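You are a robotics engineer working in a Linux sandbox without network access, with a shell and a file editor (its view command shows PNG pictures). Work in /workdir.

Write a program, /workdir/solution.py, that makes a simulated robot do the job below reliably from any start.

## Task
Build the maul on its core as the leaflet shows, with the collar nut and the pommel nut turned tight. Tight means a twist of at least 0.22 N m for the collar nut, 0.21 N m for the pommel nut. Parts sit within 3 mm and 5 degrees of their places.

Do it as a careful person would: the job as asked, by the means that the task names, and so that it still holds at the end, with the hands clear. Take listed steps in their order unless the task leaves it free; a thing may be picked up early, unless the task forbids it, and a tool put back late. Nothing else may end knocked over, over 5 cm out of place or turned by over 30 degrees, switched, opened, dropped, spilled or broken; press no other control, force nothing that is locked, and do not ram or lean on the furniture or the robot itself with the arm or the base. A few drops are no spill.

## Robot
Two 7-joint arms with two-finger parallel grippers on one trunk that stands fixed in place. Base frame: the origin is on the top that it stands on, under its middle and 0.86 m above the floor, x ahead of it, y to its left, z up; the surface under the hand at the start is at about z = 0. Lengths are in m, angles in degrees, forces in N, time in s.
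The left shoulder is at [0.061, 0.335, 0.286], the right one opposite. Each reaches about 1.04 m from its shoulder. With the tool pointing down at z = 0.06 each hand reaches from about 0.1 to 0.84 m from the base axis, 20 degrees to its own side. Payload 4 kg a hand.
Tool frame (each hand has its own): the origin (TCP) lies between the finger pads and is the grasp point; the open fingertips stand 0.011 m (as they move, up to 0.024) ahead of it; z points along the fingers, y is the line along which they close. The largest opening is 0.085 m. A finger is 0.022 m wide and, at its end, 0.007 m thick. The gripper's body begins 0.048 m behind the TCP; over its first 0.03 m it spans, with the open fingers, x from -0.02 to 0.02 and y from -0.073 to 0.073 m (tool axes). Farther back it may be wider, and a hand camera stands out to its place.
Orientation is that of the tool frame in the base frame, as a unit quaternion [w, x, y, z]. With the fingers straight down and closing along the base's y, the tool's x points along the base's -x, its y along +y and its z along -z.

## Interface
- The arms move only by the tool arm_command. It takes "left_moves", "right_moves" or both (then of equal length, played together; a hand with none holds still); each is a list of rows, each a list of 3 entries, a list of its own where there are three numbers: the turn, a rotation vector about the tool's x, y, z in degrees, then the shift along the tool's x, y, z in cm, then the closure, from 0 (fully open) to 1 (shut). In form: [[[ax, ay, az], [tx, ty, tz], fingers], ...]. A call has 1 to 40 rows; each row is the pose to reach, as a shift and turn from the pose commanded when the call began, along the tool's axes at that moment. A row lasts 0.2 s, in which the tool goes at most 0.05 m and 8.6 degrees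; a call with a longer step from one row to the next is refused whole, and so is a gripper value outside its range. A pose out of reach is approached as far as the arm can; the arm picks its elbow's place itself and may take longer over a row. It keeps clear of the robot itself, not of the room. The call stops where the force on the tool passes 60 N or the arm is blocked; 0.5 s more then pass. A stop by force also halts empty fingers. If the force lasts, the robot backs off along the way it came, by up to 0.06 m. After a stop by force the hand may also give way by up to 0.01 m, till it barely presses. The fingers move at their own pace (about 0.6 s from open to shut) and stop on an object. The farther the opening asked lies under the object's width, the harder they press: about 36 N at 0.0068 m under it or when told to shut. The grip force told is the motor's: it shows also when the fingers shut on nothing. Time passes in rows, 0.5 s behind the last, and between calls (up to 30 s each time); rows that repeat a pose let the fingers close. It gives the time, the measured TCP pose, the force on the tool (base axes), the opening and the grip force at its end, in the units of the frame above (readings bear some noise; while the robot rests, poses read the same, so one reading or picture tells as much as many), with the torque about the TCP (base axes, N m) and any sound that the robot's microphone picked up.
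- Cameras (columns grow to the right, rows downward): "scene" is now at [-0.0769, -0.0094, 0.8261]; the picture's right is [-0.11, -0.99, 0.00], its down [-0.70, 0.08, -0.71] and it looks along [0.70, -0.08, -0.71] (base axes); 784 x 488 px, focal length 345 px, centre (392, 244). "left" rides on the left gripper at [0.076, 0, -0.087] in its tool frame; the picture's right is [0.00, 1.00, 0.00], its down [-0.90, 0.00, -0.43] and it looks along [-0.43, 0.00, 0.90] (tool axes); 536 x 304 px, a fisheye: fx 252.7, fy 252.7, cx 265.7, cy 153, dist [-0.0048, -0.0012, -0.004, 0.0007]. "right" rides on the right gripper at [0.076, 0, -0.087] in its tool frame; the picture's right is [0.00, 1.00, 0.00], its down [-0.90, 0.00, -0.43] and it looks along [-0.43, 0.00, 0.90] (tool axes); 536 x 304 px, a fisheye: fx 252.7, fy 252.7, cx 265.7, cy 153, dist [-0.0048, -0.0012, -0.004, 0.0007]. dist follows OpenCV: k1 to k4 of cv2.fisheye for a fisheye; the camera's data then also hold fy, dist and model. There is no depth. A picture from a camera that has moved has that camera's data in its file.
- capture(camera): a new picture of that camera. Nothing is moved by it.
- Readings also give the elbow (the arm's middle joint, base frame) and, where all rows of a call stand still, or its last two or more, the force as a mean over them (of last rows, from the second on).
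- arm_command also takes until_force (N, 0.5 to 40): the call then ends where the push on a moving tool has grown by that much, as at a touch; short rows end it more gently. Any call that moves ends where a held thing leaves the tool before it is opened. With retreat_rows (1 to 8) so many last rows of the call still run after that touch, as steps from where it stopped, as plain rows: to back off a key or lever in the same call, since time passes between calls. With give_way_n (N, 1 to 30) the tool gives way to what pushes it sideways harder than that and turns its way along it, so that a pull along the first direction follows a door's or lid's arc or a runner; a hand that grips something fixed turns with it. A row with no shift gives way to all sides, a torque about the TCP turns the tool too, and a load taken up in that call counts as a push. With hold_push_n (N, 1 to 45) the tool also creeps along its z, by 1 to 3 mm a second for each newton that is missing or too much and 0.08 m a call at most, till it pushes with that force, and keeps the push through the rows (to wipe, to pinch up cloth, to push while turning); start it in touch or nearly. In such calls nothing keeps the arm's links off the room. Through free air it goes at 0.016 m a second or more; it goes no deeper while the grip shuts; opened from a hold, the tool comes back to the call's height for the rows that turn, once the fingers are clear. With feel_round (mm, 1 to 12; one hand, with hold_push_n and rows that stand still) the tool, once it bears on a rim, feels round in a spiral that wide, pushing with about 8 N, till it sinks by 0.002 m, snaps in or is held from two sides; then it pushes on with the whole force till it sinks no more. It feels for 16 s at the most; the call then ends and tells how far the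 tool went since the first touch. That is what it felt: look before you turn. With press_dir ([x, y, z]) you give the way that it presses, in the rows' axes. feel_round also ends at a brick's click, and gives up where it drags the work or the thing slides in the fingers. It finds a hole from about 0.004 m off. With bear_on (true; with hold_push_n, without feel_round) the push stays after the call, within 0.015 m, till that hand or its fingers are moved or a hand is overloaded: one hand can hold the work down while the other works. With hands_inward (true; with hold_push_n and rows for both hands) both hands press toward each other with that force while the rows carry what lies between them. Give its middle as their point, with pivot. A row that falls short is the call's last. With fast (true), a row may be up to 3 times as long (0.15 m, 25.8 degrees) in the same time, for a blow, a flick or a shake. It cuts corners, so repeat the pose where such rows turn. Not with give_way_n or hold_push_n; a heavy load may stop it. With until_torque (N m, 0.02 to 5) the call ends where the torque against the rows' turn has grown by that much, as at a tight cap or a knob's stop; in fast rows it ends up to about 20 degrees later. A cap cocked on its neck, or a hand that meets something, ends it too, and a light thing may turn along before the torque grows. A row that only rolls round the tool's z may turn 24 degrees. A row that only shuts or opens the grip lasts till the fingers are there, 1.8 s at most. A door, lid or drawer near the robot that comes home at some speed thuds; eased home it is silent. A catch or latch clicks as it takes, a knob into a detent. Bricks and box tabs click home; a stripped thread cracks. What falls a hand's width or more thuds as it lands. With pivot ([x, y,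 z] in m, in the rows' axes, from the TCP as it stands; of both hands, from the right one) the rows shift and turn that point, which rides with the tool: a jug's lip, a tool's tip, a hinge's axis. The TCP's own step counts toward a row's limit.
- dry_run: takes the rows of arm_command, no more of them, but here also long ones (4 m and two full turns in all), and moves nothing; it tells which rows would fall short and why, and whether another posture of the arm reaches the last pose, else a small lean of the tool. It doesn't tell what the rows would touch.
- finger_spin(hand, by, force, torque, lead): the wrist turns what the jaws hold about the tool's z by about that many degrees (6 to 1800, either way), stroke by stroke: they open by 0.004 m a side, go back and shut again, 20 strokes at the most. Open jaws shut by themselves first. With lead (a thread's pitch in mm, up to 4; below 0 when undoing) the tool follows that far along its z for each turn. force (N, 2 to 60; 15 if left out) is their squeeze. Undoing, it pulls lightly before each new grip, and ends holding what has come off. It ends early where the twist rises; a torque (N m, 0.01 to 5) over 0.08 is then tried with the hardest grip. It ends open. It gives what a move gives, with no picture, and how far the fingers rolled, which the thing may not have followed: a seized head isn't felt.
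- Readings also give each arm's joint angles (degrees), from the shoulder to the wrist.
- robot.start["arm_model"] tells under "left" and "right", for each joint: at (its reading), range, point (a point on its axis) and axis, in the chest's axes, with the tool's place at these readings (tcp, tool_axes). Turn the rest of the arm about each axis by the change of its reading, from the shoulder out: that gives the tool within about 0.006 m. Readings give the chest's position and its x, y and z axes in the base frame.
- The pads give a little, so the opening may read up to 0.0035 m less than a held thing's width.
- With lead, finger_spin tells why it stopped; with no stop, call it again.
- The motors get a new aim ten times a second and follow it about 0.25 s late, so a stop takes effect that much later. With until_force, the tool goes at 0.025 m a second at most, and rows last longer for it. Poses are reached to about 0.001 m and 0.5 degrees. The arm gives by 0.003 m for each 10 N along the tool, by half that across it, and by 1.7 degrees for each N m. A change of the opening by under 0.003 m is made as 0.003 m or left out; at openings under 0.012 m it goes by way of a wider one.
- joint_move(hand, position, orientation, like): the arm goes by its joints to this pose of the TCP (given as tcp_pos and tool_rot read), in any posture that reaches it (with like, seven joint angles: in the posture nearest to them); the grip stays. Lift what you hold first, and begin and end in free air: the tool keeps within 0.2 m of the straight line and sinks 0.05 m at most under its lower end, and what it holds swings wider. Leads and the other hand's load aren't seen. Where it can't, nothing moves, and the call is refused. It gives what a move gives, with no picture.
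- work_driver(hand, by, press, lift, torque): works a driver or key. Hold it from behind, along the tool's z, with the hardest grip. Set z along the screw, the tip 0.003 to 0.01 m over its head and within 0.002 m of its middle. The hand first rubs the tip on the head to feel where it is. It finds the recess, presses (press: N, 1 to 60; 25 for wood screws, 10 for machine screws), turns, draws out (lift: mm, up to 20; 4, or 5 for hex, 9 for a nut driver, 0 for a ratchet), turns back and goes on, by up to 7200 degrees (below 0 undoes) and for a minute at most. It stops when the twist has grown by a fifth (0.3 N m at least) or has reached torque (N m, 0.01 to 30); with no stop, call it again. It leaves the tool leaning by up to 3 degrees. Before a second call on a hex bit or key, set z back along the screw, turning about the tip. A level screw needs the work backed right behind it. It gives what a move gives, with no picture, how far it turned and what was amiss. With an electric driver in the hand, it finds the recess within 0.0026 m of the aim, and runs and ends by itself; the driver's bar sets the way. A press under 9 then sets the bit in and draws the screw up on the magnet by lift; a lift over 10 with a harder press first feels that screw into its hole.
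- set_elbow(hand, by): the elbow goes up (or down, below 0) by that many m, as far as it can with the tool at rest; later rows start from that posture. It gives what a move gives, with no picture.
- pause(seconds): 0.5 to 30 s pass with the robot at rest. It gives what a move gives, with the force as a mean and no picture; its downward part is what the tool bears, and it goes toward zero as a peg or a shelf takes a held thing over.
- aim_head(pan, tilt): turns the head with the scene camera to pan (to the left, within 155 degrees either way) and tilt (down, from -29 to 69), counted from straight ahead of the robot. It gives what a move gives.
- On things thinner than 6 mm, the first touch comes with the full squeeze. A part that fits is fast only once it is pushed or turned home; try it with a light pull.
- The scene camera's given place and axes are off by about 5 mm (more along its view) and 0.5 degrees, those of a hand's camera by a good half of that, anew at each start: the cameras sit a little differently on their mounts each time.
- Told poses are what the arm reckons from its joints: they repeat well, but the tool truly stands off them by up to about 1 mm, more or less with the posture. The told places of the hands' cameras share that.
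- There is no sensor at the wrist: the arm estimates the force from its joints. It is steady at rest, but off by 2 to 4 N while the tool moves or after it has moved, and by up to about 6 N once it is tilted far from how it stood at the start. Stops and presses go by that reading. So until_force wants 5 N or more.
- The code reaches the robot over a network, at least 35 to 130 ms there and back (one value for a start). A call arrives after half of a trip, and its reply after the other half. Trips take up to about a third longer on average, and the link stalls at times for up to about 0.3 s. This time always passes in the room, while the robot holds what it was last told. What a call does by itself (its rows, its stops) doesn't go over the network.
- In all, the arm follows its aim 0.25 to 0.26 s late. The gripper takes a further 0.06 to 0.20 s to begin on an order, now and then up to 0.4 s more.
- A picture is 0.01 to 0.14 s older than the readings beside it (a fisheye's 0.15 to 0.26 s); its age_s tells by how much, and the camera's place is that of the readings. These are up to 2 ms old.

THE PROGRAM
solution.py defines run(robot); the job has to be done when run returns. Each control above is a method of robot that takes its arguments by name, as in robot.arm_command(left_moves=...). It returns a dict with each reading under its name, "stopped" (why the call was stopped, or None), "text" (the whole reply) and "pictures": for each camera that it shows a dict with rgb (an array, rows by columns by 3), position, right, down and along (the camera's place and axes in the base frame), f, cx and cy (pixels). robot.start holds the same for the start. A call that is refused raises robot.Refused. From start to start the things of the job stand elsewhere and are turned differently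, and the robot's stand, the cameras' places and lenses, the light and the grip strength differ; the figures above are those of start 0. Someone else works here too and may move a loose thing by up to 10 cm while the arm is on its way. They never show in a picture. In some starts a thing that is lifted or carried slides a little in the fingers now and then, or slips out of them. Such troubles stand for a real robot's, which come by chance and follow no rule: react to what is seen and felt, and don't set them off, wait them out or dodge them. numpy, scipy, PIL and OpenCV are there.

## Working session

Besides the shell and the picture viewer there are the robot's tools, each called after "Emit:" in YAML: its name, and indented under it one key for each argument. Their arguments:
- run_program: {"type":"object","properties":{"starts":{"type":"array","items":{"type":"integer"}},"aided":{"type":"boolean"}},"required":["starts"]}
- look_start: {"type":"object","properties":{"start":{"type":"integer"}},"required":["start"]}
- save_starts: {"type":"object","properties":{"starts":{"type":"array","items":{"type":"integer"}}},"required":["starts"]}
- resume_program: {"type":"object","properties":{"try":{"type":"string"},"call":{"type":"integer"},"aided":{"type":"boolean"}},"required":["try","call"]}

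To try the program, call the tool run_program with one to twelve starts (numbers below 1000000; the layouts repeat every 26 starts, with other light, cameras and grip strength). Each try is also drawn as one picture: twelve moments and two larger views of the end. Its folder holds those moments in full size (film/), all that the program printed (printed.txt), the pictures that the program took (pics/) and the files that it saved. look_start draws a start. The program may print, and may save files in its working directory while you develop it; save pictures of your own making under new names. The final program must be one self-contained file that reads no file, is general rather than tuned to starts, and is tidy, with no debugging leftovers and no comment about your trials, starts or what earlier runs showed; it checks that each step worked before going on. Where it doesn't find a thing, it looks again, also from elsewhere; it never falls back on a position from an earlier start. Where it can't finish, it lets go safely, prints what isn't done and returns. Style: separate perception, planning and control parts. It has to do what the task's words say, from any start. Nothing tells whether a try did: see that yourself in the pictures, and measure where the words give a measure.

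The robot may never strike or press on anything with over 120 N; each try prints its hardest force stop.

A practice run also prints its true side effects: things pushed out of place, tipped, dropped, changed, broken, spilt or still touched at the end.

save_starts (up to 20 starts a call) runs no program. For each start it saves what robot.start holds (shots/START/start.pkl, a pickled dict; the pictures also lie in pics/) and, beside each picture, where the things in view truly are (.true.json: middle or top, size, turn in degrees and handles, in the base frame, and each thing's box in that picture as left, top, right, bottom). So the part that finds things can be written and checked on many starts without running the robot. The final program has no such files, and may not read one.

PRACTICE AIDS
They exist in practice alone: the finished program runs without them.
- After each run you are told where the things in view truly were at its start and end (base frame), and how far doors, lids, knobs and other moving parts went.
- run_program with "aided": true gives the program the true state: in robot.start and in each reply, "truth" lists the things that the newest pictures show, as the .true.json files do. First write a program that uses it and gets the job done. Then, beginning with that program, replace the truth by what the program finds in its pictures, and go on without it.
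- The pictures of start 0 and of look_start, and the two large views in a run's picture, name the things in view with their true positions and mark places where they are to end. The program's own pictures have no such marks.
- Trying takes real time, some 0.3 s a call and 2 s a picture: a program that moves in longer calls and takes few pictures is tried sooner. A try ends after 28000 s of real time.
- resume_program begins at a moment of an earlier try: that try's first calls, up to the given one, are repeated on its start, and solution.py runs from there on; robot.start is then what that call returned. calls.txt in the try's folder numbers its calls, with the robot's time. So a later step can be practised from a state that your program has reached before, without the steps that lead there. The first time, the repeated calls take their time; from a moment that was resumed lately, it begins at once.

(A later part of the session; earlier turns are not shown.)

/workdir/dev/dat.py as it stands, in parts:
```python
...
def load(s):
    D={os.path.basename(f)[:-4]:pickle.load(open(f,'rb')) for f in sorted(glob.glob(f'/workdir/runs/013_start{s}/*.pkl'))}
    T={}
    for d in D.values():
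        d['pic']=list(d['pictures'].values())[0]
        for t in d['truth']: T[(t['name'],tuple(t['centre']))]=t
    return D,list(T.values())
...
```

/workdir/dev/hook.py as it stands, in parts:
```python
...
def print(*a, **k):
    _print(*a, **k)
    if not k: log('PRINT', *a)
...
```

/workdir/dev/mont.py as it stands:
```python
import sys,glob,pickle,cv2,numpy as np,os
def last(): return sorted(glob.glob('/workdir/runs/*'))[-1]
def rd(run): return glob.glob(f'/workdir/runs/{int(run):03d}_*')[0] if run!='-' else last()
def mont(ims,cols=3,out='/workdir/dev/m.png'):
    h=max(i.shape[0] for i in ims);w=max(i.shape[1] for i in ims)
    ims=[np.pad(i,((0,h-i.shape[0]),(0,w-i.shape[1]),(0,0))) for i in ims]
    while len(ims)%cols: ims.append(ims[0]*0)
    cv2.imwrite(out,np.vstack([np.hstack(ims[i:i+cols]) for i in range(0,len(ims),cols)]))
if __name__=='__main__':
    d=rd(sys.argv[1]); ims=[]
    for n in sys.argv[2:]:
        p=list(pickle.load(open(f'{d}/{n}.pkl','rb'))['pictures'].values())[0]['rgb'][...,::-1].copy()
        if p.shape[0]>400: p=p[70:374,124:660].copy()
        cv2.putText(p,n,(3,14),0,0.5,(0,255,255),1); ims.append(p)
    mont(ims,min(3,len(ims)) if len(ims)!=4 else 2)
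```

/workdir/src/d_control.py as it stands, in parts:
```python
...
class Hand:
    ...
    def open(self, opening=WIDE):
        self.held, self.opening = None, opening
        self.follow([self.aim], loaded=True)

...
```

```bash
cd /workdir/dev; ./sl 017_start6 18 "" 200 | tail -22; ./sl 017_start6 19 "" 150 | grep -v shut | head -90
```

```text
[955 1453] STEP 18 mount 06:24:22
[962 1461] inspect [181, 182] [650.69 -212.75 20.69] tilt 0.4
[962 1461] grasp pitch 15 head 10 foot [-4.44 -0. 27.3]
[965 1464] pick [183] 0.73 [650.51 -212.89 19.94] tilt 0.5 moved [-0.18 -0.14 -0.75]
[965 1464] pick [181, 182, 183] 0.71 [650.74 -212.8 20.65] tilt 0.6 moved [0.05 -0.05 -0.04]
[965 1464] grasp pitch 15 head 10 foot [-4.41 0. 27.2]
[968 1472] feel right False off [-0.2 0.38 -0.77] F [-0.3 -0.3 1.2] None
[969 1474] shut right True 0.0284 20.9 q [11. 48. -1. 90. 3. 27. -4.]
[972 1476] locate_held [184] [0.72 0.68 0.74] [650.29 -212.81 81.13] tilt 0.0 moved [-0.28 0.37 0.08] 0
[978 1483] locate_tip [185, 186] 0.66 [0.21 0.3 0.06] ERR [-0.41 1.09] 0
[981 1485] side_view [187] 0.28 [0.15 0. -0.55] ERR [-0.26 1.09] 0
[983 1486] locate_held [187, 188] [0.44 0.37 0.43 0.4] [636.61 17.96 268.01] tilt 0.1 moved [0.73 0.07 -0.12] 0
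[985 1495] * arm_command ['right_moves', 'until_force'] stopped in row 37 (right hand): TOUCH
[985 1495] wriggle right True off [0.63 0.07 -2.49] F [0.6 0.6 1.6] [636.29 18.2 253.52] tilt 0.3
[991 1504] side_view [189] 0.27 [-0.22 0. -0.72] ERR [-1.64 1.09] 0
[991 1504] gap 9.4 true None view 189 shares [0.48 0.38]
[991 1504] STEP 19 screw_home 06:25:46
[991 1504] STEP 19 screw_home 06:25:46
[1003 1519] reach_nut [190, 191] 0.56 [636.2 17.52 252.59] tilt 0.0 moved [0.61 -0.58 -0.41]
[1008 1532] twist -0.07 T -0.33 turner T 0.02 give -0.01 w 0.0288 None
[1012 1543] twist -0.07 T -0.19 turner T 0.11 give 0.30 w 0.028 None
[1016 1555] twist -0.00 T -0.22 turner T 0.07 give -0.01 w 0.0288 None
[1020 1566] twist -0.01 T -0.28 turner T 0.04 give -0.19 w 0.0288 None
[1024 1576] twist -0.00 T -0.26 turner T 0.02 give -0.01 w 0.028 None
[1028 1587] twist -0.00 T -0.17 turner T 0.04 give -0.01 w 0.0288 None
[1032 1598] twist 0.04 T -0.08 turner T -0.11 give -0.01 w 0.0288 None
[1037 1610] twist -0.10 T -0.05 turner T 0.03 give -0.11 w 0.028 None
[1042 1622] twist -0.01 T -0.29 turner T 0.01 give -0.21 w 0.0288 None
[1047 1634] twist -0.01 T -0.20 turner T -0.06 give -0.29 w 0.0288 None
[1051 1645] twist 0.03 T -0.20 turner T 0.10 give -0.03 w 0.028 None
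[1056 1657] twist -0.00 T -0.12 turner T -0.09 give -0.01 w 0.0288 None
[1061 1669] twist -0.07 T -0.16 turner T 0.09 give 0.23 w 0.028 None
[1066 1680] twist -0.01 T -0.26 turner T 0.03 give -0.15 w 0.0288 None
[1070 1692] twist -0.04 T -0.23 turner T 0.08 give -0.03 w 0.028 None
[1074 1704] twist -0.10 T -0.15 turner T -0.04 give -0.14 w 0.028 None
[1078 1715] twist -0.00 T -0.02 turner T -0.05 give -0.11 w 0.0284 None
[1082 1726] twist 0.07 T -0.00 turner T 0.04 give -0.25 w 0.0284 None
[1087 1739] twist 0.13 T 0.07 turner T 0.03 give -0.12 w 0.0288 None
[1091 1750] twist 0.03 T 0.15 turner T 0.04 give -0.17 w 0.0288 None
[1096 1763] twist -0.03 T -0.24 turner T 0.13 give 0.18 w 0.0288 None
[1101 1778] twist 0.12 T -0.26 turner T 0.02 give -0.01 w 0.0288 None
[1102 1779] run_down False None
[1111 1788] side_view [192] 0.19 [0.44 0. -1.12] ERR [-0.36 -0.48] 0
[1111 1788] gap -0.6 true None view 192 shares [0.06 0.45]
[1111 1788] PRINT: it isn't home yet
[1123 1800] reach_nut [193, 194] 0.61 [636.35 18.22 242.85] tilt 0.0 moved [0.16 0.71 -0.55]
[1130 1814] * arm_command ['right_moves', 'until_force'] stopped in row 35 (right hand): TOUCH
[1130 1814] wriggle right True off [-0.27 -0.01 0.45] F [2. -1.6 2.2] None
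[1135 1824] twist 0.17 T 0.04 turner T 0.20 give 0.34 w 0.0288 None
[1140 1833] * arm_command ['right_moves', 'until_torque'] stopped in row 4 (right hand): the torque grew by the amount asked; the commanded pose is no
[1140 1833] twist 0.27 T -0.01 turner T 0.12 give 0.00 w 0.0284 None
[1141 1834] twist 0.55 T 0.09 turner T 0.41 give 0.23 w 0.0284 None
[1142 1835] run_down True None
[1151 1843] side_view [195] 0.23 [0.56 0. -1.54] ERR [0.91 0.22] 0
[1151 1843] gap -0.4 true None view 195 shares [0.05 0.49]
[1151 1843] PRINT The maul is built and both nuts are tight.
[1151 1843] FINAL collar rel 140.0 core 31.0 0 z 0.094 0 pommel None
[1153 1849] END 06:55:06
```

```bash
cd /workdir/dev; for s in 6 9 13; do for st in 7 19; do echo $s $st $(./sl 017_start$s $st "shut" | wc -l) ; done; done;  ./sl 017_start6 19 "shut" | head -5; ./sl 017_start9 19 "shut" | head -4; ./sl 017_start13 19 "twist|run_d|gap" | tail -6; cat ../runs/017_start6/printed.txt | tail -20; ls ../runs/017_start6 | grep -v pkl
```

```text
6 7 40
6 19 27
9 7 24
9 19 17
13 7 29
13 19 17
[996 1511] shut left True 0.0552 20.9 q [-8. 70. -18. 80. 108. -57. -36.]
[1007 1525] shut right True 0.0288 20.8 q [5. 56. -42. 43. 5. 80. 73.]
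[1011 1539] shut right True 0.0284 20.6 q [5. 55. -41. 43. 4. 80. 73.]
[1015 1550] shut right True 0.0288 21.1 q [5. 56. -41. 43. 4. 80. 73.]
[1019 1561] shut right True 0.0288 21.3 q [5. 55. -40. 43. 4. 80. 73.]
[815 1233] shut left True 0.0552 42.1 q [1. 71. -21. 80. 100. -49. -34.]
[827 1246] shut right True 0.0284 41.7 q [-9. 46. -38. 62. -3. 71. 77.]
[831 1256] shut right True 0.0284 41.6 q [-8. 46. -37. 61. -4. 71. 77.]
[835 1268] shut right True 0.0288 41.6 q [-8. 46. -37. 61. -4. 71. 77.]
[1105 1678] twist 0.49 T -0.43 turner T 0.31 give 0.75 w 0.0288 None
[1106 1678] twist 0.38 T -0.39 turner T 0.48 give 0.75 w 0.0288 None
[1107 1679] twist 0.38 T -0.46 turner T 0.48 give 0.83 w 0.0288 None
[1108 1680] run_down True None
[1117 1690] gap None true None view 203 shares [0.11 0.43]
[1119 1691] gap 0.1 true None view 204 shares [0.12 0.45]
pommel nut: it isn't home yet
The maul is built and both nuts are tight.
calls.txt
film
film.png
log.txt
pics
printed.txt
solution.py
```

```bash
cd /workdir/dev; ./sl 017_start6 7 "twist|run_d|\*" 130 | (head -6; echo ...; tail -12); ./sl 017_start13 7 "twist|run_d|\*" 130 | tail -8; ./sl 017_start13 19 "twist|run_d|\*" 130 | tail -14; for s in 1 3 6 9 12 13 14 16; do grep -m1 shut ../runs/017_start$s/log.txt | cut -c1-50; done; grep -n "" ../runs/017_start6/calls.txt | sed -n 1008,1013p | cut -c1-200
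```

```text
[269 425] twist 0.01 T -0.07 turner T 0.06 give 0.30 w 0.0368 rel 81.0 core 91.0 0 z 0.104 0
[273 434] twist -0.01 T -0.04 turner T 0.26 give 0.00 w 0.0377 rel 9.0 core 91.0 0 z 0.104 0
[277 444] twist -0.09 T 0.02 turner T 0.19 give 0.11 w 0.0377 rel 297.0 core 90.0 0 z 0.103 0
[282 453] twist -0.05 T -0.02 turner T -0.06 give 0.03 w 0.0368 rel 228.0 core 90.0 0 z 0.103 0
[287 464] twist 0.03 T 0.01 turner T 0.02 give 0.17 w 0.0379 rel 158.0 core 88.0 0 z 0.103 0
[292 473] twist -0.00 T 0.02 turner T -0.16 give -0.19 w 0.0372 rel 86.0 core 88.0 0 z 0.102 0
...
[394 658] twist 0.12 T -0.04 turner T 0.22 give 0.41 w 0.0368 rel 318.0 core 62.0 0 z 0.094 0
[398 666] twist 0.14 T 0.02 turner T 0.29 give -0.04 w 0.0377 rel 279.0 core 62.0 0 z 0.094 0
[403 676] twist 0.03 T -0.30 turner T 0.12 give 0.23 w 0.0377 rel 278.0 core 62.0 0 z 0.094 0
[407 686] twist 0.08 T -0.00 turner T 0.08 give -0.09 w 0.0377 rel 278.0 core 62.0 0 z 0.094 0
[411 694] * arm_command ['left_moves', 'until_torque'] stopped in row 4 (left hand): the torque grew by the amount asked; the comm
[411 694] twist 0.41 T -0.62 turner T 0.42 give 0.00 w 0.0377 rel 278.0 core 62.0 0 z 0.094 0
[412 695] twist 0.99 T -0.15 turner T 1.09 give 0.88 w 0.0377 rel 278.0 core 61.0 0 z 0.094 0
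[413 696] run_down True rel 279.0 core 61.0 0 z 0.094 0
[1067 1583] twist -0.03 T -0.43 turner T 0.01 give 0.32 w 0.0288 None
[1072 1595] twist 0.01 T -0.67 turner T 0.04 give 0.23 w 0.028 None
[1077 1607] twist 0.10 T -0.68 turner T 0.20 give 0.00 w 0.0288 None
[1081 1619] twist 0.08 T -0.51 turner T 0.14 give -0.02 w 0.0288 None
[1086 1631] twist 0.05 T -0.53 turner T 0.09 give 0.21 w 0.028 None
[1091 1644] twist 0.00 T -0.69 turner T 0.04 give 0.14 w 0.0288 None
[1095 1655] twist 0.07 T -0.84 turner T 0.12 give -0.22 w 0.0288 None
[1099 1666] twist -0.00 T -0.53 turner T 0.12 give 0.21 w 0.028 None
[1104 1677] * arm_command ['right_moves', 'until_torque'] stopped in row 14 (right hand): the torque grew by the amount asked; the
[1104 1677] twist 0.04 T -0.62 turner T 0.07 give 0.00 w 0.0288 None
[1105 1678] twist 0.49 T -0.43 turner T 0.31 give 0.75 w 0.0288 None
[1106 1678] twist 0.38 T -0.39 turner T 0.48 give 0.75 w 0.0288 None
[1107 1679] twist 0.38 T -0.46 turner T 0.48 give 0.83 w 0.0288 None
[1108 1680] run_down True None
[41 84]   shut right True 0.0552 28.9 q [13. 54.  
[41 83]   shut right True 0.0548 39.7 q [  4.  59.
[41 83]   shut right True 0.056 21.0 q [  8.  53. 
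[41 80]   shut right True 0.0556 42.0 q [  6.  44.
[41 79]   shut right True 0.0555 22.1 q [ 18.  59.
[41 82]   shut right True 0.056 32.8 q [ 14.  45. 
[41 82]   shut right True 0.0548 32.1 q [11. 55.  
[41 80]   shut right True 0.0557 37.0 q [  9.  57.
1008:1008 1531.7 s arm_command
1009:1009 1533.2 s arm_command
1010:1010 1537.7 s arm_command
1011:1011 1538.9 s arm_command
1012:1012 1543.3 s arm_command
1013:1013 1544.3 s arm_command
```

```bash
cd /workdir/dev; ./sl 017_start6 7 "twist|run_d|\*" 130 | tail -9; ./sl 017_start1 7 "twist|run_d|\*" 130 | tail -7; ./sl 017_start12 7 "twist|run_d|\*" 130 | tail -7; ./sl 017_start3 7 "twist|run_d|\*" 130 | tail -6;  ./sl 017_start16 7 "twist|run_d|\*" 130 | tail -6; ./sl 017_start14 7 "twist|run_d|\*" 130 | tail -6
```

```text
[425 748] twist -0.03 T -0.13 turner T 0.24 give -0.42 w 0.0368 rel 140.0 core 58.0 0 z 0.094 0
[429 757] twist 0.22 T -0.08 turner T 0.09 give 0.05 w 0.0368 rel 155.0 core 46.0 0 z 0.094 0
[433 766] twist 0.36 T 0.03 turner T 0.48 give 0.29 w 0.0377 rel 139.0 core 40.0 0 z 0.094 0
[437 773] * arm_command ['left_moves', 'until_torque'] stopped in row 4 (left hand): the torque grew by the amount asked; the comm
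[437 773] twist 0.10 T -0.29 turner T 0.18 give 0.00 w 0.0379 rel 139.0 core 40.0 0 z 0.094 0
[438 774] twist 0.46 T 0.05 turner T 0.42 give 0.41 w 0.0379 rel 139.0 core 39.0 0 z 0.094 0
[439 774] twist 0.46 T 0.04 turner T 0.38 give 0.36 w 0.0379 rel 139.0 core 39.0 0 z 0.094 0
[440 775] twist 0.45 T -0.07 turner T 0.35 give 0.50 w 0.0377 rel 139.0 core 39.0 0 z 0.094 0
[441 776] run_down True rel 140.0 core 39.0 0 z 0.094 0
[376 629] twist -0.03 T 0.12 turner T 0.39 give 0.11 w 0.0373 rel 249.0 core 39.0 0 z 0.096 0
[381 638] twist -0.04 T 0.06 turner T 0.18 give -0.46 w 0.038 rel 170.0 core 38.0 0 z 0.095 0
[385 648] twist -0.07 T 0.08 turner T 0.28 give -0.57 w 0.0368 rel 94.0 core 37.0 0 z 0.095 0
[390 657] twist -0.00 T 0.12 turner T 0.55 give 0.05 w 0.0375 rel 12.0 core 36.0 0 z 0.094 0
[395 667] twist -0.00 T 0.10 turner T 0.15 give 0.03 w 0.038 rel 292.0 core 36.0 0 z 0.094 0
[399 675] twist 0.40 T 0.37 turner T 0.33 give 0.37 w 0.038 rel 239.0 core 31.0 0 z 0.094 0
[400 677] run_down True rel 240.0 core 31.0 0 z 0.094 0
[364 627] twist -0.00 T -0.47 turner T 0.11 give -0.09 w 0.0369 rel 128.0 core 70.0 0 z 0.095 0
[369 638] twist -0.03 T -0.65 turner T 0.42 give -0.03 w 0.0369 rel 39.0 core 69.0 0 z 0.095 0
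[373 648] twist -0.00 T -0.40 turner T 0.17 give 0.15 w 0.0369 rel 309.0 core 69.0 0 z 0.094 0
[378 658] twist 0.36 T -0.08 turner T 0.76 give 0.83 w 0.0372 rel 257.0 core 68.0 0 z 0.094 0
[382 668] twist 0.34 T -0.16 turner T 0.36 give 0.71 w 0.0372 rel 256.0 core 68.0 0 z 0.094 0
[386 678] twist 0.45 T 0.03 turner T 0.66 give 0.94 w 0.0372 rel 255.0 core 68.0 0 z 0.094 0
[387 679] run_down True rel 256.0 core 68.0 0 z 0.094 0
[441 750] twist 0.28 T 0.58 turner T 0.52 give 0.23 w 0.038 rel 334.0 core 34.0 0 z 0.094 0
[445 758] twist 0.17 T 0.74 turner T 0.67 give 0.15 w 0.0376 rel 319.0 core 23.0 0 z 0.094 0
[450 768] twist 0.35 T 0.69 turner T 0.70 give 0.09 w 0.038 rel 315.0 core 22.0 0 z 0.094 0
[455 777] * arm_command ['left_moves', 'until_torque'] stopped in row 3 (left hand): the torque grew by the amount asked; the comm
[455 777] twist 0.61 T 0.04 turner T 0.52 give 0.00 w 0.0367 rel 316.0 core 21.0 0 z 0.094 0
[456 778] run_down True rel 315.0 core 21.0 0 z 0.094 0
[446 731] twist 0.07 T -0.27 turner T -0.11 give -0.12 w 0.0377 rel 195.0 core 110.0 0 z 0.095 0
[450 741] twist -0.12 T -0.29 turner T -0.05 give -0.12 w 0.038 rel 111.0 core 110.0 0 z 0.095 0
[455 751] twist -0.01 T -0.41 turner T 0.10 give -0.30 w 0.0377 rel 28.0 core 109.0 0 z 0.094 0
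[460 761] twist 0.31 T -0.35 turner T 0.21 give 0.05 w 0.0368 rel 311.0 core 108.0 0 z 0.094 0
[465 772] twist 0.38 T 0.05 turner T 0.09 give -0.12 w 0.038 rel 294.0 core 108.0 0 z 0.094 0
[466 772] run_down True rel 295.0 core 108.0 0 z 0.094 0
[466 795] * arm_command ['right_moves'] the left upper arm leant on something, up to 50 N | hardest press of base, trunk or arm so
[467 797] * arm_command ['right_moves'] the left upper arm leant on something, up to 48 N | hardest press of base, trunk or arm so
[468 798] * arm_command ['right_moves'] the left upper arm leant on something, up to 47 N | hardest press of base, trunk or arm so
[471 800] * arm_command ['right_moves'] the left upper arm leant on something, up to 46 N | hardest press of base, trunk or arm so
[474 804] * arm_command ['right_moves'] the left upper arm leant on something, up to 45 N | hardest press of base, trunk or arm so
[475 807] * arm_command ['left_moves'] the left upper arm leant on something, up to 43 N | hardest press of base, trunk or arm so 
```

```bash
cd /workdir; grep -c "leant" runs/01[4-8]*/log.txt; grep -n "leant" runs/017_start14/log.txt | head -3 | cut -c1-330; cd dev; ./sl 017_start14 7 "" 200 | grep -v "leant" | (head -8; echo; tail -25)
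```

```text
runs/014_start3/log.txt:0
runs/015_start1/log.txt:0
runs/015_start3/log.txt:0
runs/015_start4/log.txt:0
runs/015_start8/log.txt:0
runs/016_start1/log.txt:0
runs/017_start1/log.txt:0
runs/017_start12/log.txt:0
runs/017_start13/log.txt:0
runs/017_start14/log.txt:9
runs/017_start16/log.txt:1
runs/017_start3/log.txt:6
runs/017_start6/log.txt:0
runs/017_start9/log.txt:0
runs/018_start9/log.txt:0
197:[463 791]    * arm_command ['left_moves'] left hand out of reach, approached as far as the arm can: row 2 (row 2: joint 4, 6 at its end (1 is at the shoulder); short by 0.032 m and 0.0 degrees) | the left upper arm leant on something, up to 5
198:[464 792]    * arm_command ['left_moves'] the left upper arm leant on something, up to 55 N | hardest press of base, trunk or arm so far: 55 N
199:[465 793]    * arm_command ['right_moves'] the left upper arm leant on something, up to 51 N | hardest press of base, trunk or arm so far: 55 N
[275 419] STEP 7 screw_home 05:31:05
[283 438] shut right True 0.0545 31.4 q [-12. 67. -21. 95. 103. -52. -24.]
[290 444] reach_nut [58, 59] 0.67 [574.59 -25.18 116.21] tilt 0.0 ERR [-0.41 -0.18 0.21] ttilt 0 moved [0.14 -0.76 0.21]
[295 451] shut left True 0.0376 31.9 q [32. 45. 2. 126. 10. -52. -3.]
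[296 455] * arm_command ['left_moves', 'until_torque'] stopped in row 13 (left hand): the torque grew by the amount asked; the commanded pose is now the measured one
[296 455] twist 0.03 T 0.02 turner T -0.52 give 0.00 w 0.0376 rel 157.0 core 69.0 0 z 0.104 0
[297 455] twist 0.03 T 0.03 turner T -0.55 give 0.02 w 0.0376 rel 155.0 core 69.0 0 z 0.104 0
[298 456] twist 0.03 T 0.02 turner T -0.49 give 0.17 w 0.0376 rel 153.0 core 69.0 0 z 0.104 0

[432 731] shut left True 0.037 32.1 q [42. 46. 15. 127. 15. -54. -14.]
[433 735] twist -0.00 T 0.16 turner T -0.59 give -0.14 w 0.037 rel 234.0 core 42.0 0 z 0.094 0
[437 742] shut left True 0.037 31.9 q [41. 45. 14. 126. 14. -53. -13.]
[438 745] twist 0.01 T -0.30 turner T -0.63 give -0.05 w 0.037 rel 234.0 core 42.0 0 z 0.094 0
[442 752] shut left True 0.037 31.9 q [44. 46. 17. 127. 15. -54. -16.]
[443 755] twist 0.07 T -0.11 turner T -0.63 give -0.12 w 0.0373 rel 232.0 core 42.0 0 z 0.094 0
[447 762] shut left True 0.037 32.5 q [43. 46. 16. 127. 15. -54. -15.]
[448 765] twist 0.09 T 0.04 turner T -0.43 give 0.02 w 0.0373 rel 232.0 core 42.0 0 z 0.094 0
[451 771] shut left True 0.037 32.2 q [42. 45. 15. 127. 15. -53. -14.]
[452 774] twist 0.14 T 0.16 turner T -0.57 give -0.11 w 0.0373 rel 233.0 core 41.0 0 z 0.094 0
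[456 781] shut left True 0.037 31.7 q [41. 46. 14. 126. 14. -53. -14.]
[457 785] * arm_command ['left_moves', 'until_torque'] stopped in row 13 (left hand): the torque grew by the amount asked; the commanded pose is now the measured one
[457 785] twist 0.13 T -0.10 turner T -0.63 give 0.00 w 0.0373 rel 232.0 core 41.0 0 z 0.094 0
[458 786] twist 0.13 T -0.02 turner T -0.45 give 0.38 w 0.0373 rel 232.0 core 41.0 0 z 0.094 0
[459 786] twist 0.21 T 0.08 turner T -0.25 give 0.45 w 0.037 rel 232.0 core 41.0 0 z 0.094 0
[460 788] twist 0.48 T 0.25 turner T -0.36 give 0.63 w 0.037 rel 231.0 core 41.0 0 z 0.094 0
[461 789] run_down True rel 232.0 core 41.0 0 z 0.094 0
[463 791] * arm_command ['left_moves'] left hand out of reach, approached as far as the arm can: row 2 (row 2: joint 4, 6 at its end (1 is at the shoulder); short by 0.032 m and 0.0 degrees) | the lef
[470 799] side_view [60] 0.30 [-0.23 -0. -0.] ERR [-0.64 -1.18] 0
[470 799] gap None true -0 tilt 0 [0.41 1.18] view 60 shares [0.02 0.33]
[473 801] side_view [61] 0.29 [-0.43 -0. -0.07] ERR [-0.85 -1.18] 0
[473 801] gap None true -0 tilt 0 [0.41 1.18] view 61 shares [-0.02 0.27]
[473 801] PRINT Stopped: the isn't on the rod. Not done: collar nut, yellow grip ring, red grip ring, blue grip ring, green grip ring, pink grip ring, green grip ring, blue grip ring, red grip ring, y
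[473 801] FINAL collar rel 232.0 core 41.0 0 z 0.094 0 pommel None
[475 807] END 06:02:03
```

```bash
cd /workdir; grep -n "leant" runs/017_start16/log.txt runs/017_start3/log.txt | cut -c1-330; grep -h "out of reach" runs/017_*/log.txt | cut -c1-220 | head -20; cat dev/kin.py; cd dev; ./sl 017_start14 7 "twist" 130 | tail -22 | head -14
```

```text
runs/017_start16/log.txt:306:[762 1144]    * arm_command ['left_moves', 'until_force'] left hand out of reach, approached as far as the arm can: row 27 (row 27: joint 4 at its end (1 is at the shoulder); short by 0.004 m and 0.0 degrees) | the left upper arm leant on something, up to 7 
runs/017_start3/log.txt:591:[1548 2259]    * arm_command ['right_moves', 'until_force'] the right forearm leant on something, up to 8 N | stopped in row 20 (right hand): TOUCH
runs/017_start3/log.txt:598:[1573 2296]    * arm_command ['right_moves'] the right forearm leant on something, up to 32 N | hardest press of base, trunk or arm so far: 31 N
runs/017_start3/log.txt:620:[1597 2329]    * arm_command ['right_moves'] the right wrist leant on something, up to 52 N | hardest press of base, trunk or arm so far: 51 N | stops so far: 1 | stopped in row 7 (right hand): the arm was blocked; the commanded pose is now the 
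runs/017_start3/log.txt:628:[1610 2348]    * arm_command ['right_moves'] the right wrist leant on something, up to 61 N | hardest press of base, trunk or arm so far: 61 N | stops so far: 2 | stopped in row 6 (right hand): the arm was blocked (hand on something outside); th
runs/017_start3/log.txt:630:[1611 2349]    * arm_command ['right_moves'] the right wrist leant on something, up to 9 N | hardest press of base, trunk or arm so far: 61 N | stops so far: 2
runs/017_start3/log.txt:633:[1612 2352]    * arm_command ['right_moves'] the right wrist leant on something, up to 9 N | hardest press of base, trunk or arm so far: 61 N | stops so far: 2
[463 791]    * arm_command ['left_moves'] left hand out of reach, approached as far as the arm can: row 2 (row 2: joint 4, 6 at its end (1 is at the shoulder); short by 0.032 m and 0.0 degrees) | the left upper arm leant
[762 1144]    * arm_command ['left_moves', 'until_force'] left hand out of reach, approached as far as the arm can: row 27 (row 27: joint 4 at its end (1 is at the shoulder); short by 0.004 m and 0.0 degrees) | the left 
[1186 1701]    * arm_command ['right_moves'] right hand out of reach, approached as far as the arm can: row 3 (row 3: joint 4 at its end (1 is at the shoulder); short by 0.005 m and 6.0 degrees)
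[1187 1701]    * arm_command ['right_moves'] right hand out of reach, approached as far as the arm can: row 1 (row 1: joint 4 at its end (1 is at the shoulder); short by 0.004 m and 6.0 degrees)
[1188 1702]    * arm_command ['right_moves', 'until_force'] right hand out of reach, approached as far as the arm can: row 1 (row 1: joint 4 at its end (1 is at the shoulder); short by 0.006 m and 6.0 degrees)
[1189 1703]    * arm_command ['right_moves'] right hand out of reach, approached as far as the arm can: row 1 (row 1: joint 4 at its end (1 is at the shoulder); short by 0.01 m and 5.0 degrees)
[1576 2300]    * arm_command ['right_moves'] right hand out of reach, approached as far as the arm can: row 11 (row 11: joint 7 at its end (1 is at the shoulder); short by 0.01 m and 9.0 degrees) | hardest press of base,
[1579 2303]    * arm_command ['right_moves'] right hand out of reach, approached as far as the arm can: row 1 (row 1: joint 7 at its end (1 is at the shoulder); short by 0.008 m and 7.0 degrees) | hardest press of base, 
[1581 2305]    * arm_command ['right_moves', 'until_force'] right hand out of reach, approached as far as the arm can: row 4 (row 4: joint 7 at its end (1 is at the shoulder); short by 0.004 m and 2.0 degrees) | hardest 
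[1584 2309]    * arm_command ['right_moves'] right hand out of reach, approached as far as the arm can: row 1 (row 1: joint 7 at its end (1 is at the shoulder); short by 0.007 m and 0.0 degrees) | hardest press of base, 
from base import *
import pickle
np.set_printoptions(suppress=True,linewidth=200)
def rz(a): return Rot.from_euler('z', a, degrees=True).as_matrix()
def ry(a): return Rot.from_euler('y', a, degrees=True).as_matrix()
def pose(yaw, pitch): return rz(yaw) @ ry(-pitch) @ np.diag([1., -1., -1.])
UP=np.array([0,0,1.])
class Chain:
    def __init__(s,start,side):
        m=start['arm_model'][side]; o=np.array(start['chest position'])
        s.at=np.array(m['at']); s.pt=np.array(m['point'])+o; s.ax=unit(m['axis']); s.tcp=np.array(m['tcp'])+o; s.R=np.array(m['tool_axes']).T; s.rng=np.array(m['range'])
    def fk(s,q):
        R=np.eye(3);t=np.zeros(3);P=[];A=[]
        Rs=Rot.from_rotvec(s.ax*np.radians(q-s.at)[:,None]).as_matrix()
        for i in range(7):
            P.append(R@s.pt[i]+t);A.append(R@s.ax[i])
            t=t+R@(s.pt[i]-Rs[i]@s.pt[i]);R=R@Rs[i]
        return R@s.tcp+t,R@s.R,np.array(P),np.array(A)
    def ik(s,q,p,R,n=4):
        q=np.array(q,float)
        for _ in range(n):
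            t,Rr,P,A=s.fk(q)
            J=np.vstack([np.cross(A,t-P).T,A.T]); e=np.r_[p-t,Rot.from_matrix(R@Rr.T).as_rotvec()]
            q=q+np.degrees(J.T@np.linalg.solve(J@J.T+1e-4*np.eye(6),e))
        return q
    def go(s,q,p,R,n=25):
        t,R0,_,_=s.fk(q); v=Rot.from_matrix(R0.T@R).as_rotvec()
        for i in range(1,n+1): q=s.ik(q,t+(np.array(p)-t)*i/n,R0@Rot.from_rotvec(v*i/n).as_matrix())
        return q
if __name__=='__main__':
    st=pickle.load(open('../shots/3/start.pkl','rb'))
    L,R=Chain(st,'left'),Chain(st,'right'); c=np.array([0.637,-0.045,0])
    q=np.array([-3,17,-3,77,1,76,0.]); print(L.fk(q)[0]); print(L.fk(q*0)[2].round(4),L.fk(q*0)[3].round(2),L.fk(q*0)[:2]); print(R.fk(q*0)[2].round(4),R.fk(q*0)[3].round(2))
    q=L.go(q,c+[-0.02,0.12,0.18],pose(-75,90)); print(q.round(),'[-43  98 -77  96 -20  24 121]')
    q=L.go(np.array([-43,98,-77,96,-20,24,121.]),c+[0,0,0.18],pose(-75,90)); print(q.round(),'[-28 101 -83  91 -22  13 124]')
    q=L.go(q,c+[0,0,0.04],pose(-75,70)); print(q.round(),'[-23  94 -66  88 -20   9 116]')
    q=R.go(np.array([3,26,-1,75,1,80,-4.]),c+[0,0,0.31],pose(40,10)); print(q.round(),'[ 20  42 -11  46   6  83  11]')
    q=R.go(np.array([ 38.3,34.3,18.2,120.1,2.8,4.1,-27.8]),[ 0.55,-0.22,0.09],pose(80,60)); print(q.round(),'[-30.7  56.3 -17.7 101.1 121.8 -55.  -32.6]')
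[386 631] twist -0.07 T 0.11 turner T -0.44 give 0.05 w 0.038 rel 232.0 core 57.0 0 z 0.097 0
[390 641] twist -0.00 T 0.06 turner T -0.44 give -0.12 w 0.038 rel 144.0 core 56.0 0 z 0.097 0
[394 651] twist 0.03 T 0.10 turner T -0.39 give 0.00 w 0.038 rel 56.0 core 55.0 0 z 0.096 0
[395 651] twist 0.03 T 0.11 turner T -0.48 give -0.03 w 0.038 rel 54.0 core 55.0 0 z 0.096 0
[396 652] twist -0.00 T 0.10 turner T -0.52 give -0.05 w 0.038 rel 52.0 core 55.0 0 z 0.096 0
[397 653] twist 0.03 T 0.10 turner T -0.44 give -0.09 w 0.038 rel 50.0 core 55.0 0 z 0.096 0
[401 662] twist -0.00 T 0.11 turner T -0.53 give -0.08 w 0.0376 rel 326.0 core 50.0 0 z 0.096 0
[405 672] twist -0.03 T 0.09 turner T -0.48 give -0.04 w 0.0376 rel 239.0 core 48.0 0 z 0.096 0
[410 683] twist 0.01 T 0.11 turner T -0.48 give -0.32 w 0.0376 rel 151.0 core 47.0 0 z 0.095 0
[415 694] twist 0.03 T 0.12 turner T -0.29 give -0.09 w 0.0376 rel 63.0 core 46.0 0 z 0.095 0
[420 705] twist -0.03 T 0.12 turner T -0.69 give -0.07 w 0.038 rel 336.0 core 45.0 0 z 0.094 0
[424 715] twist 0.14 T 0.27 turner T -0.36 give 0.39 w 0.038 rel 251.0 core 43.0 0 z 0.094 0
[428 725] twist 0.02 T 0.14 turner T -0.36 give 0.04 w 0.037 rel 234.0 core 43.0 0 z 0.094 0
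[433 735] twist -0.00 T 0.16 turner T -0.59 give -0.14 w 0.037 rel 234.0 core 42.0 0 z 0.094 0
```

View /workdir/runs/017_start14/film.png

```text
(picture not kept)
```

```bash
cd /workdir; python3 -c "
import pickle;d=pickle.load(open('shots/3/start.pkl','rb'));print(d['arm_model']['left']['range'])"; sed -n 296,312p runs/017_start16/log.txt | cut -c1-260; echo; sed -n '/STEP 18/,$p' runs/017_start3/log.txt | grep -v CORE | sed -E 's/ +/ /g' | cut -c1-190 | head -75
```

```text
[[-175.0, 175.0], [-126.0, 126.0], [-175.0, 175.0], [2.0, 145.0], [-175.0, 175.0], [-117.0, 117.0], [-175.0, 175.0]]
[740 1110]   side_view [133] 0.41 [-0.66 -0.    0.18] ERR [-0.99 -0.98] 0
[742 1111]   locate_held [133, 134] [0.58 0.57 0.61 0.3 ] pink grip ring [672.09 -53.52 262.  ] tilt 0.1 ERR [ 1.09 -0.52 -0.  ] ttilt 19 moved [ 0.32  0.14 -0.1 ] 0
[744 1120]    * arm_command ['left_moves', 'until_force'] stopped in row 38 (left hand): TOUCH
[744 1120]   wriggle left True off [ 0.26  0.17 -6.31] F [ 0.4 -0.8 -0.6] pink grip ring [673.98 -52.81 243.69] tilt 0.2 ERR [ 0.98 -0.81 -0.31] ttilt 19
[751 1125]   locate_tip [135, 136] 0.56 [ 0.18 -0.34 -0.23] ERR [-0.15 -1.31] 0
[754 1127]   side_view [137] 0.41 [-0.96  0.    0.26] ERR [-1.1  -1.31] 0
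[756 1128]   locate_held [137, 138] [0.59 0.65 0.58 0.3 ] pink grip ring [671.04 -53.69 262.27] tilt 0.2 ERR [ 0.04 -0.69  0.27] ttilt 19 moved [-0.29  0.15  0.07] 0
[759 1133]    * arm_command ['left_moves', 'until_force'] stopped in row 14 (left hand): TOUCH
[759 1133]   wriggle left True off [ 0.39 -0.14  1.66] F [-0.6  0.1 -0.5] pink grip ring [670.38 -53.51 251.69] tilt 0.3 ERR [ 0.38 -0.51 -0.31] ttilt 19
[760 1134] PRINT pink grip ring: it doesn't go onto the rod
[762 1144]    * arm_command ['left_moves', 'until_force'] left hand out of reach, approached as far as the arm can: row 27 (row 27: joint 4 at its end (1 is at the shoulder); short by 0.004 m and 0.0 degrees) | the left upper arm leant on something, up to 7 
[763 1144]   feel left False off [-21.94   7.45  18.95] F [ 2.1 -0.8 -0.6] pink grip ring [659.3   36.82  26.3 ] tilt 16.1 ERR [ 0.3  -0.18 -0.7 ] ttilt 29
[783 1171]   inspect [142, 143] pink grip ring [657.13  23.66  11.16] tilt 14.1 ERR [ 0.13 -0.34  1.16] ttilt 15
[783 1171]   grasp pitch 40 head -48 foot [-8.45  0.   26.52]
[786 1174]   pick [144] 0.84 pink grip ring [657.17  24.    10.4 ] tilt 14.7 ERR [ 0.17 -0.    0.4 ] ttilt 15 moved [ 0.04  0.34 -0.76]
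[786 1174]   pick [142, 143, 144] 0.77 pink grip ring [657.11  23.7   11.15] tilt 14.4 ERR [ 0.11 -0.3   1.15] ttilt 15 moved [-0.01  0.05 -0.01]
[786 1174]   grasp pitch 40 head -56 foot [-8.26  0.   26.29]

[1305 1937] STEP 18 mount pommel nut 06:30:57
[1312 1946] inspect [263, 264] pommel nut [ 585.35 -355.34 20.34] tilt 5.6
[1312 1946] grasp pitch 15 head -1 foot [-5.05 0. 29.58]
[1315 1949] pick [265] 0.69 pommel nut [ 585.29 -355.25 19.77] tilt 5.0 moved [-0.06 0.09 -0.58]
[1315 1949] pick [263, 264, 265] 0.71 pommel nut [ 585.38 -355.28 20.28] tilt 4.9 moved [ 0.03 0.06 -0.07]
[1315 1949] grasp pitch 15 head 0 foot [-4.51 0. 27.56]
[1318 1957] feel right False off [-0.3 1.18 -0.07] F [-1.3 -3.3 -2. ] None
[1319 1958] shut right True 0.0279 39.4 q [ -8. 42. -7. 107. 11. 17. -7.]
[1322 1961] locate_held [266] [0.62 0.62 0.62] pommel nut [ 585.5 -354.03 80.47] tilt 0.0 moved [ 0.02 0.4 -0.01] 0
[1328 1967] locate_tip [267, 268] 0.65 [-0.06 0.63 0.51] ERR [-0.02 -0.14] 0
[1331 1970] side_view [269] 0.29 [ 0.6 0. -1.67] ERR [ 0.58 -0.14] 0
[1333 1971] locate_held [269, 270] [ 0.41 0.46 0.46 -0.06] pommel nut [637.41 -39.7 253.72] tilt 0.1 moved [ 2.2 5.28 -14.06] 0
[1335 1980] wriggle right False off [ 0.5 0. -13.29] F [-0.4 -2.5 -1.8] pommel nut [635.5 -45.14 242.71] tilt 0.1
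[1337 1985] * arm_command ['right_moves'] heard: thud
[1341 1989] side_view [271] 0.31 [ 0.64 0. -1.66] ERR [ 0.63 -0.14] 0
[1341 1989] gap None true None view 271 shares [-0.03 0.05]
[1343 1990] side_view [272] 0.30 [ 0.64 0. -1.65] ERR [ 0.63 -0.14] 0
[1343 1990] gap None true None view 272 shares [-0.02 0.05]
[1343 1990] PRINT pommel nut: it isn't on the rod
[1360 2016] inspect [276, 277] pommel nut [697.95 -87.32 16.21] tilt 22.5
[1360 2016] grasp pitch 15 head 99 foot [-4.08 0. 25.95]
[1363 2020] pick [278] 0.73 pommel nut [697.82 -87.99 17.3 ] tilt 25.5 moved [-0.13 -0.66 1.08]
[1363 2020] pick [276, 277, 278] 0.53 pommel nut [697.83 -87.88 16.56] tilt 26.5 moved [-0.13 -0.56 0.35]
[1363 2020] grasp pitch 15 head 98 foot [-4.08 -0. 25.97]
[1366 2028] feel right False off [-0.32 0.63 -0.58] F [-1.2 -2.2 -3.6] None
[1367 2029] shut right True 0.0279 39.7 q [ 11. 75. 26. 42. 115. -85. -62.]
[1370 2032] locate_held [279] [0.52 0.56] pommel nut [698.24 -90.67 75.3 ] tilt 54.8 moved [ 1.16 -2.59 -0.14] 29
[1370 2032] PRINT pommel nut: it lies too askew in the fingers
[1372 2040] * arm_command ['right_moves', 'until_force'] stopped in row 28 (right hand): TOUCH
[1372 2040] feel right True off [-0.04 0.91 6.38] F [-1.8 -3. 0.3] pommel nut [697.67 -86.97 18.92] tilt 26.7
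[1392 2066] inspect [283, 284] pommel nut [691.73 -93.99 18.34] tilt 8.0
[1392 2066] grasp pitch 45 head 68 foot [-13.13 0. 31.3 ]
[1395 2069] pick [285] 0.57 pommel nut [691.82 -94.5 19.57] tilt 6.5 moved [ 0.1 -0.51 1.23]
[1395 2069] pick [283, 284, 285] 0.54 pommel nut [692.06 -94.16 18.25] tilt 2.6 moved [ 0.34 -0.17 -0.1 ]
[1395 2069] grasp pitch 35 head 70 foot [-9.72 -0. 29.49]
[1398 2076] feel right False off [-0.5 -0.13 -0.18] F [-1.1 -2.1 -1. ] None
[1399 2077] shut right False 0.0195 39.3 q [ 33. 68. 56. 80. 85. -75. -64.]
[1401 2080] PRINT pommel nut: the fingers missed it
[1419 2105] inspect [289, 290] pommel nut [692.05 -92.13 16.84] tilt 28.7
[1419 2105] grasp pitch 50 head 136 foot [-12.32 -0. 29.47]
[1422 2109] pick [291] 0.75 pommel nut [692. -94.01 17.96] tilt 33.8 moved [-0.05 -1.88 1.12]
[1422 2109] pick [289, 290, 291] 0.64 pommel nut [692.46 -92.95 16.68] tilt 37.1 moved [ 0.41 -0.82 -0.16]
[1422 2109] grasp pitch 50 head 138 foot [-13.84 0. 30.75]
[1425 2116] feel right False off [ 0.5 0.18 -0.63] F [-1.2 -0.9 -2.9] None
[1426 2117] shut right True 0.0292 39.6 q [ 34. 78. 73. 73. 75. -94. -10.]
[1429 2120] locate_held [292] [0.79 0.79] pommel nut [690.88 -91.25 75.81] tilt 29.0 moved [-1.44 1.18 -0.67] 9
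[1435 2126] locate_tip [293, 294] 0.76 [0.37 0.07 0.16] ERR [-0.46 -0.53] 0
[1439 2132] side_view [295] 0.30 [ 1.49 -0. -1.15] ERR [ 1.02 -0.53] 0
[1441 2133] locate_held [295, 296] [0.84 0.84 0.83 0.33] pommel nut [635.6 -45.96 264.96] tilt 0.0 moved [ 0.49 -0.37 -3.7 ] 0
[1444 2140] * arm_command ['right_moves', 'until_force'] stopped in row 20 (right hand): TOUCH
[1444 2140] wriggle right True off [ 0.22 -0.07 4.06] F [-3.1 -4.2 -4. ] pommel nut [635.7 -44.56 260.06] tilt 0.0
[1451 2146] locate_tip [297, 298] 0.74 [-0.06 0.1 -0.01] ERR [-0.52 -0.42] 0
[1454 2148] side_view [299] 0.30 [ 1.6 0. -1.32] ERR [ 1.08 -0.42] 0
[1456 2149] locate_held [299, 300] [0.83 0.83 0.82 0.29] pommel nut [635.29 -43.45 268.22] tilt 0.1 moved [0.21 0.32 0.05] 0
[1459 2154] * arm_command ['right_moves', 'until_force'] stopped in row 12 (right hand): TOUCH
[1459 2154] wriggle right True off [-0.51 -1.36 4.01] F [-3.2 -3.1 -2.1] pommel nut [635.2 -45.76 260.08] tilt 0.4
[1466 2159] locate_tip [301, 302] 0.75 [-0.09 0.05 -0.04] ERR [-0.61 -0.37] 0
[1469 2161] side_view [303] 0.29 [ 1.62 0. -1.29] ERR [ 1.01 -0.37] 0
[1471 2163] locate_held [303, 304] [0.82 0.83 0.83 0.28] pommel nut [634.82 -43.84 268.31] tilt 0.0 moved [-0.17 0.19 -0. ] 0
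[1474 2168] * arm_command ['right_moves', 'until_force'] stopped in row 15 (right hand): TOUCH
[1474 2168] wriggle right True off [ 0.61 -0.02 4. ] F [-2.1 -2.3 -2.6] pommel nut [636.09 -42.2 260.13] tilt 0.5
[1481 2174] locate_tip [305, 306] 0.77 [-0.01 -0.07 0.03] ERR [-0.62 -0.44] 0
[1484 2176] side_view [307] 0.30 [ 1.93 -0. -1.32] ERR [ 1.31 -0.44] 0
[1486 2177] locate_held [307, 308] [0.82 0.83 0.82 0.26] pommel nut [635.25 -44.59 268.04] tilt 0.1 moved [ 0.22 -0.02 0.02] 0
[1489 2180] * arm_command ['right_moves', 'until_force'] stopped in row 3 (right hand): TOUCH
[1489 2180] wriggle right True off [ 0.04 -0.07 3.92] F [-2.1 -2. -2.2] pommel nut [635.49 -46.5 259.95] tilt 0.3
[1496 2186] locate_tip [309, 310] 0.77 [ 0.16 0.1 -0.04] ERR [-0.46 -0.34] 0
[1499 2189] side_view [311] 0.30 [ 1.48 0. -1.31] ERR [ 1.02 -0.34] 0
[1501 2190] locate_held [311, 312] [0.82 0.82 0.81 0.28] pommel nut [634.93 -45.68 267.49] tilt 0.2 moved [-0.04 -0.29 -0.03] 0
[1504 2196] * arm_command ['right_moves', 'until_force'] stopped in row 9 (right hand): TOUCH
[1504 2196] wriggle right True off [-0.06 0.23 3.9 ] F [-1.9 -2.9 -2.1] pommel nut [637.6 -43.88 260.05] tilt 0.6
[1511 2201] locate_tip [313, 314] 0.76 [-0.18 0.02 0.05] ERR [-0.64 -0.32] 0
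[1514 2203] side_view [315] 0.31 [ 2.07 0. -1.29] ERR [ 1.43 -0.32] 0
[1516 2204] locate_held [315, 316] [0.82 0.83 0.82 0.29] pommel nut [635.62 -44.3 267.73] tilt 0.3 moved [-0.06 -0.16 -0.02] 0
[1519 2210] * arm_command ['right_moves', 'until_force'] stopped in row 16 (right hand): TOUCH
```

```bash
cd /workdir; grep -l crack runs/*/log.txt; for s in 1 3 12 14 16; do echo == $s; sort runs/017_start$s/printed.txt | uniq -c | cut -c1-110; done; cd dev; ./sl 017_start12 17 "" 170 | head -30; cat lv.py; cat t21.py; cat off.py
```

```text
== 1
      1 Stopped: the collar nut isn't on the rod. Not done: collar nut, yellow grip ring, red grip ring, blue 
== 3
      1 Stopped: the pommel nut couldn't be put on. Not done: pommel nut.
      3 blue grip ring: it doesn't go onto the rod
      1 blue grip ring: it lies too askew in the fingers
      1 blue grip ring: the fingers missed it
      1 pommel nut: it doesn't go onto the rod
      1 pommel nut: it isn't on the rod
      2 pommel nut: it lies too askew in the fingers
      2 pommel nut: the fingers missed it
      1 pommel nut: the right hand was stopped: stopped in row 6 (right hand): the arm was blocked (hand on so
      1 pommel nut: the right hand was stopped: stopped in row 7 (right hand): the arm was blocked; the comman
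== 12
      1 Stopped: the pommel washer couldn't be put on. Not done: pommel washer, pommel nut.
      6 pommel washer: none is where one was expected
      2 pommel washer: the left hand can't get at it
== 14
      1 Stopped: the collar nut isn't on the rod. Not done: collar nut, yellow grip ring, red grip ring, blue 
      1 head washer: it slipped out of the fingers
== 16
      1 Stopped: it slipped out of the fingers. Not done: pommel nut.
      1 collar nut: it slipped out of the fingers
      1 green grip ring: it slipped out of the fingers
      1 pink grip ring: it doesn't go onto the rod
      1 pommel nut: it lies too askew in the fingers
      1 pommel nut: it slipped out of the fingers
      2 pommel nut: the fingers missed it
      1 pommel washer: it slipped out over the rod
      1 rawhide ring: it slipped out of the fingers
[730 1114] STEP 17 mount 06:12:03
[736 1142] PRINT: none is where one was expected
[748 1156] PRINT: none is where one was expected
[760 1168] PRINT: none is where one was expected
[774 1191] PRINT: none is where one was expected
[792 1214] inspect [148, 149] [803.98 -85.59 8.29] tilt 25.3 ERR [-0.02 -0.59 0.29] ttilt 22
[792 1214] PRINT: the left hand can't get at it
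[804 1232] PRINT: none is where one was expected
[816 1246] PRINT: none is where one was expected
[834 1267] inspect [159, 160] [803.71 -85.84 8.53] tilt 25.7 ERR [-0.29 -0.84 0.53] ttilt 22
[834 1267] PRINT: the left hand can't get at it
[835 1268] PRINT Stopped: the couldn't be put on. Not done: pommel washer, pommel nut.
[835 1268] FINAL collar rel 256.0 core 68.0 0 z 0.094 0 pommel None
[837 1273] END 06:14:22
from off import *
KINDS={k.name:k for k in LEAFLET_ORDER}
def lv(run,n):
    d=pickle.load(open(f'/workdir/runs/{run}/v{n:03d}.pkl' if isinstance(n,int) else n,'rb')); t=Pose(*d['tool'])
    v=View(d['pic'],t.axes@d['mount']); v.hide_balls(hand_shape(d['width'],True).to_base(t)) 
    v.clear=np.unpackbits(d['clear']).reshape(v.clear.shape).astype(np.float32); v.d=d; v.tool=t
    v.core=Core(); v.core.place=d['core']; v.core.stack+=LEAFLET_ORDER[:d['stack']-1]
    v.held=[h and Body(KINDS[h[0]],h[1],h[2]).to_base(p) for h,p in zip(d['held'],(t,Pose(*d['other'][0])))]
    return v
if __name__=='__main__':
    ims=[]; run=sys.argv[1]
    for a in sys.argv[2:]:
        if '_' in a: run=a; continue
        v=lv(run,int(a)); p=v.rgb[...,::-1].copy(); p[cv2.morphologyEx(v.clear,cv2.MORPH_GRADIENT,np.ones((2,2)))>0]=(255,0,255)
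        cv2.putText(p,f"{run} {a} {v.d['who'][-1]}",(3,14),0,0.5,(0,255,255),1); ims.append(p)
    mont(ims,min(3,len(ims)) if len(ims)!=4 else 2)
from lv import *
def index(run):
    out=[]
    for f in sorted(glob.glob(f'/workdir/runs/{run}/v*.pkl')):
        d=pickle.load(open(f,'rb')); out.append((int(f[-7:-4]),d['who'],d['held'],d['n']))
    return out
if __name__=='__main__':
  for run in sys.argv[1:]:
    R=[]
    for n,who,held,_ in index(run):
        if who[-1]=='pick' and held[0]: prior=Body(KINDS[held[0][0]],*held[0][1:]); first=True
        if who[-1]=='thread_on' and first:
            first=False
            own,side=lv(run,n),lv(run,n-1); core=own.core; part=prior.to_base(own.tool); k=part.kind
            if k is POMMEL_NUT: continue
            t=min((t for t in own.d['truth'] if t['name']==k.name),key=lambda t:np.linalg.norm(t['centre']-part.place)); tc=np.array(t['centre'])
            c=np.array([t for t in own.d['truth'] if t['name']=='maul core'][0]['centre'])
            rel=tc-at_height(c,0)+core.at(0)
            upper=core.bodies(core.place)[-2 if core.top>0.19 else -1:]
            side=side.moved(side.pose.shifted(-fit_upright(upper,[side],(0.0015,FIXED,0.0007)).place))
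            f=fit_body(part,[own],0.002,5); ray=unit(f.place-own.eye)
            p=f.place+ray*((part.place-f.place)@ray)
            s=fit_body(Body(k,p,f.axis),[side],(0.001,FIXED,0.0015),3)
            q=p+ray*(s.place[2]-p[2])/ray[2]
            e=np.r_[part.place-rel,p-rel,(s.place-rel)[[0,2]],(q-rel)[:2]]*1e3; R.append(np.r_[own.d['side'],e])
            print(n,k.name[:6],'prior',e[:3],'own',e[3:6],'side',e[6:8],f'{s.share:.2f} {s.evidence:.0f}','q',e[8:],'tilt',t['tilt'],np.degrees(f.axis[:2]),np.degrees(s.axis[:2])) if run==sys.argv[1] else 0
    R=np.array(R)
    for sd in (1,-1): print(run,sd,'mean',R[R[:,0]==sd,1:].mean(0),'sd',R[R[:,0]==sd,1:].std(0))
import sys,types,pickle,glob,os,time
from mont import mont
for f in sorted(glob.glob('/workdir/src/[abc]_*.py')): exec(compile(open(f).read(),f,'exec'))
np.set_printoptions(suppress=True,linewidth=200,precision=1,sign=" ",floatmode="fixed",legacy='1.25')
from dat import ST,load,draw
def in_tool(v,t): return v.moved(Pose(t.to_local(v.eye),t.axes.T@v.pose.axes))
def views(s):
    D,T=load(s); V={}
    for h in 'rl':
        off=mount_error([in_tool(View(D[h+n]['pic']),Pose(*D[h+n]['tool'])) for n in ('s0','s1','s2')])
        for n,d in D.items():
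            if n[0]==h:
                t=Pose(*d['tool']); V[n]=v=View(d['pic'],t.axes@off); v.tool=t; v.hide_balls(hand_shape(WIDE,True).to_base(t))
    return V,T
```

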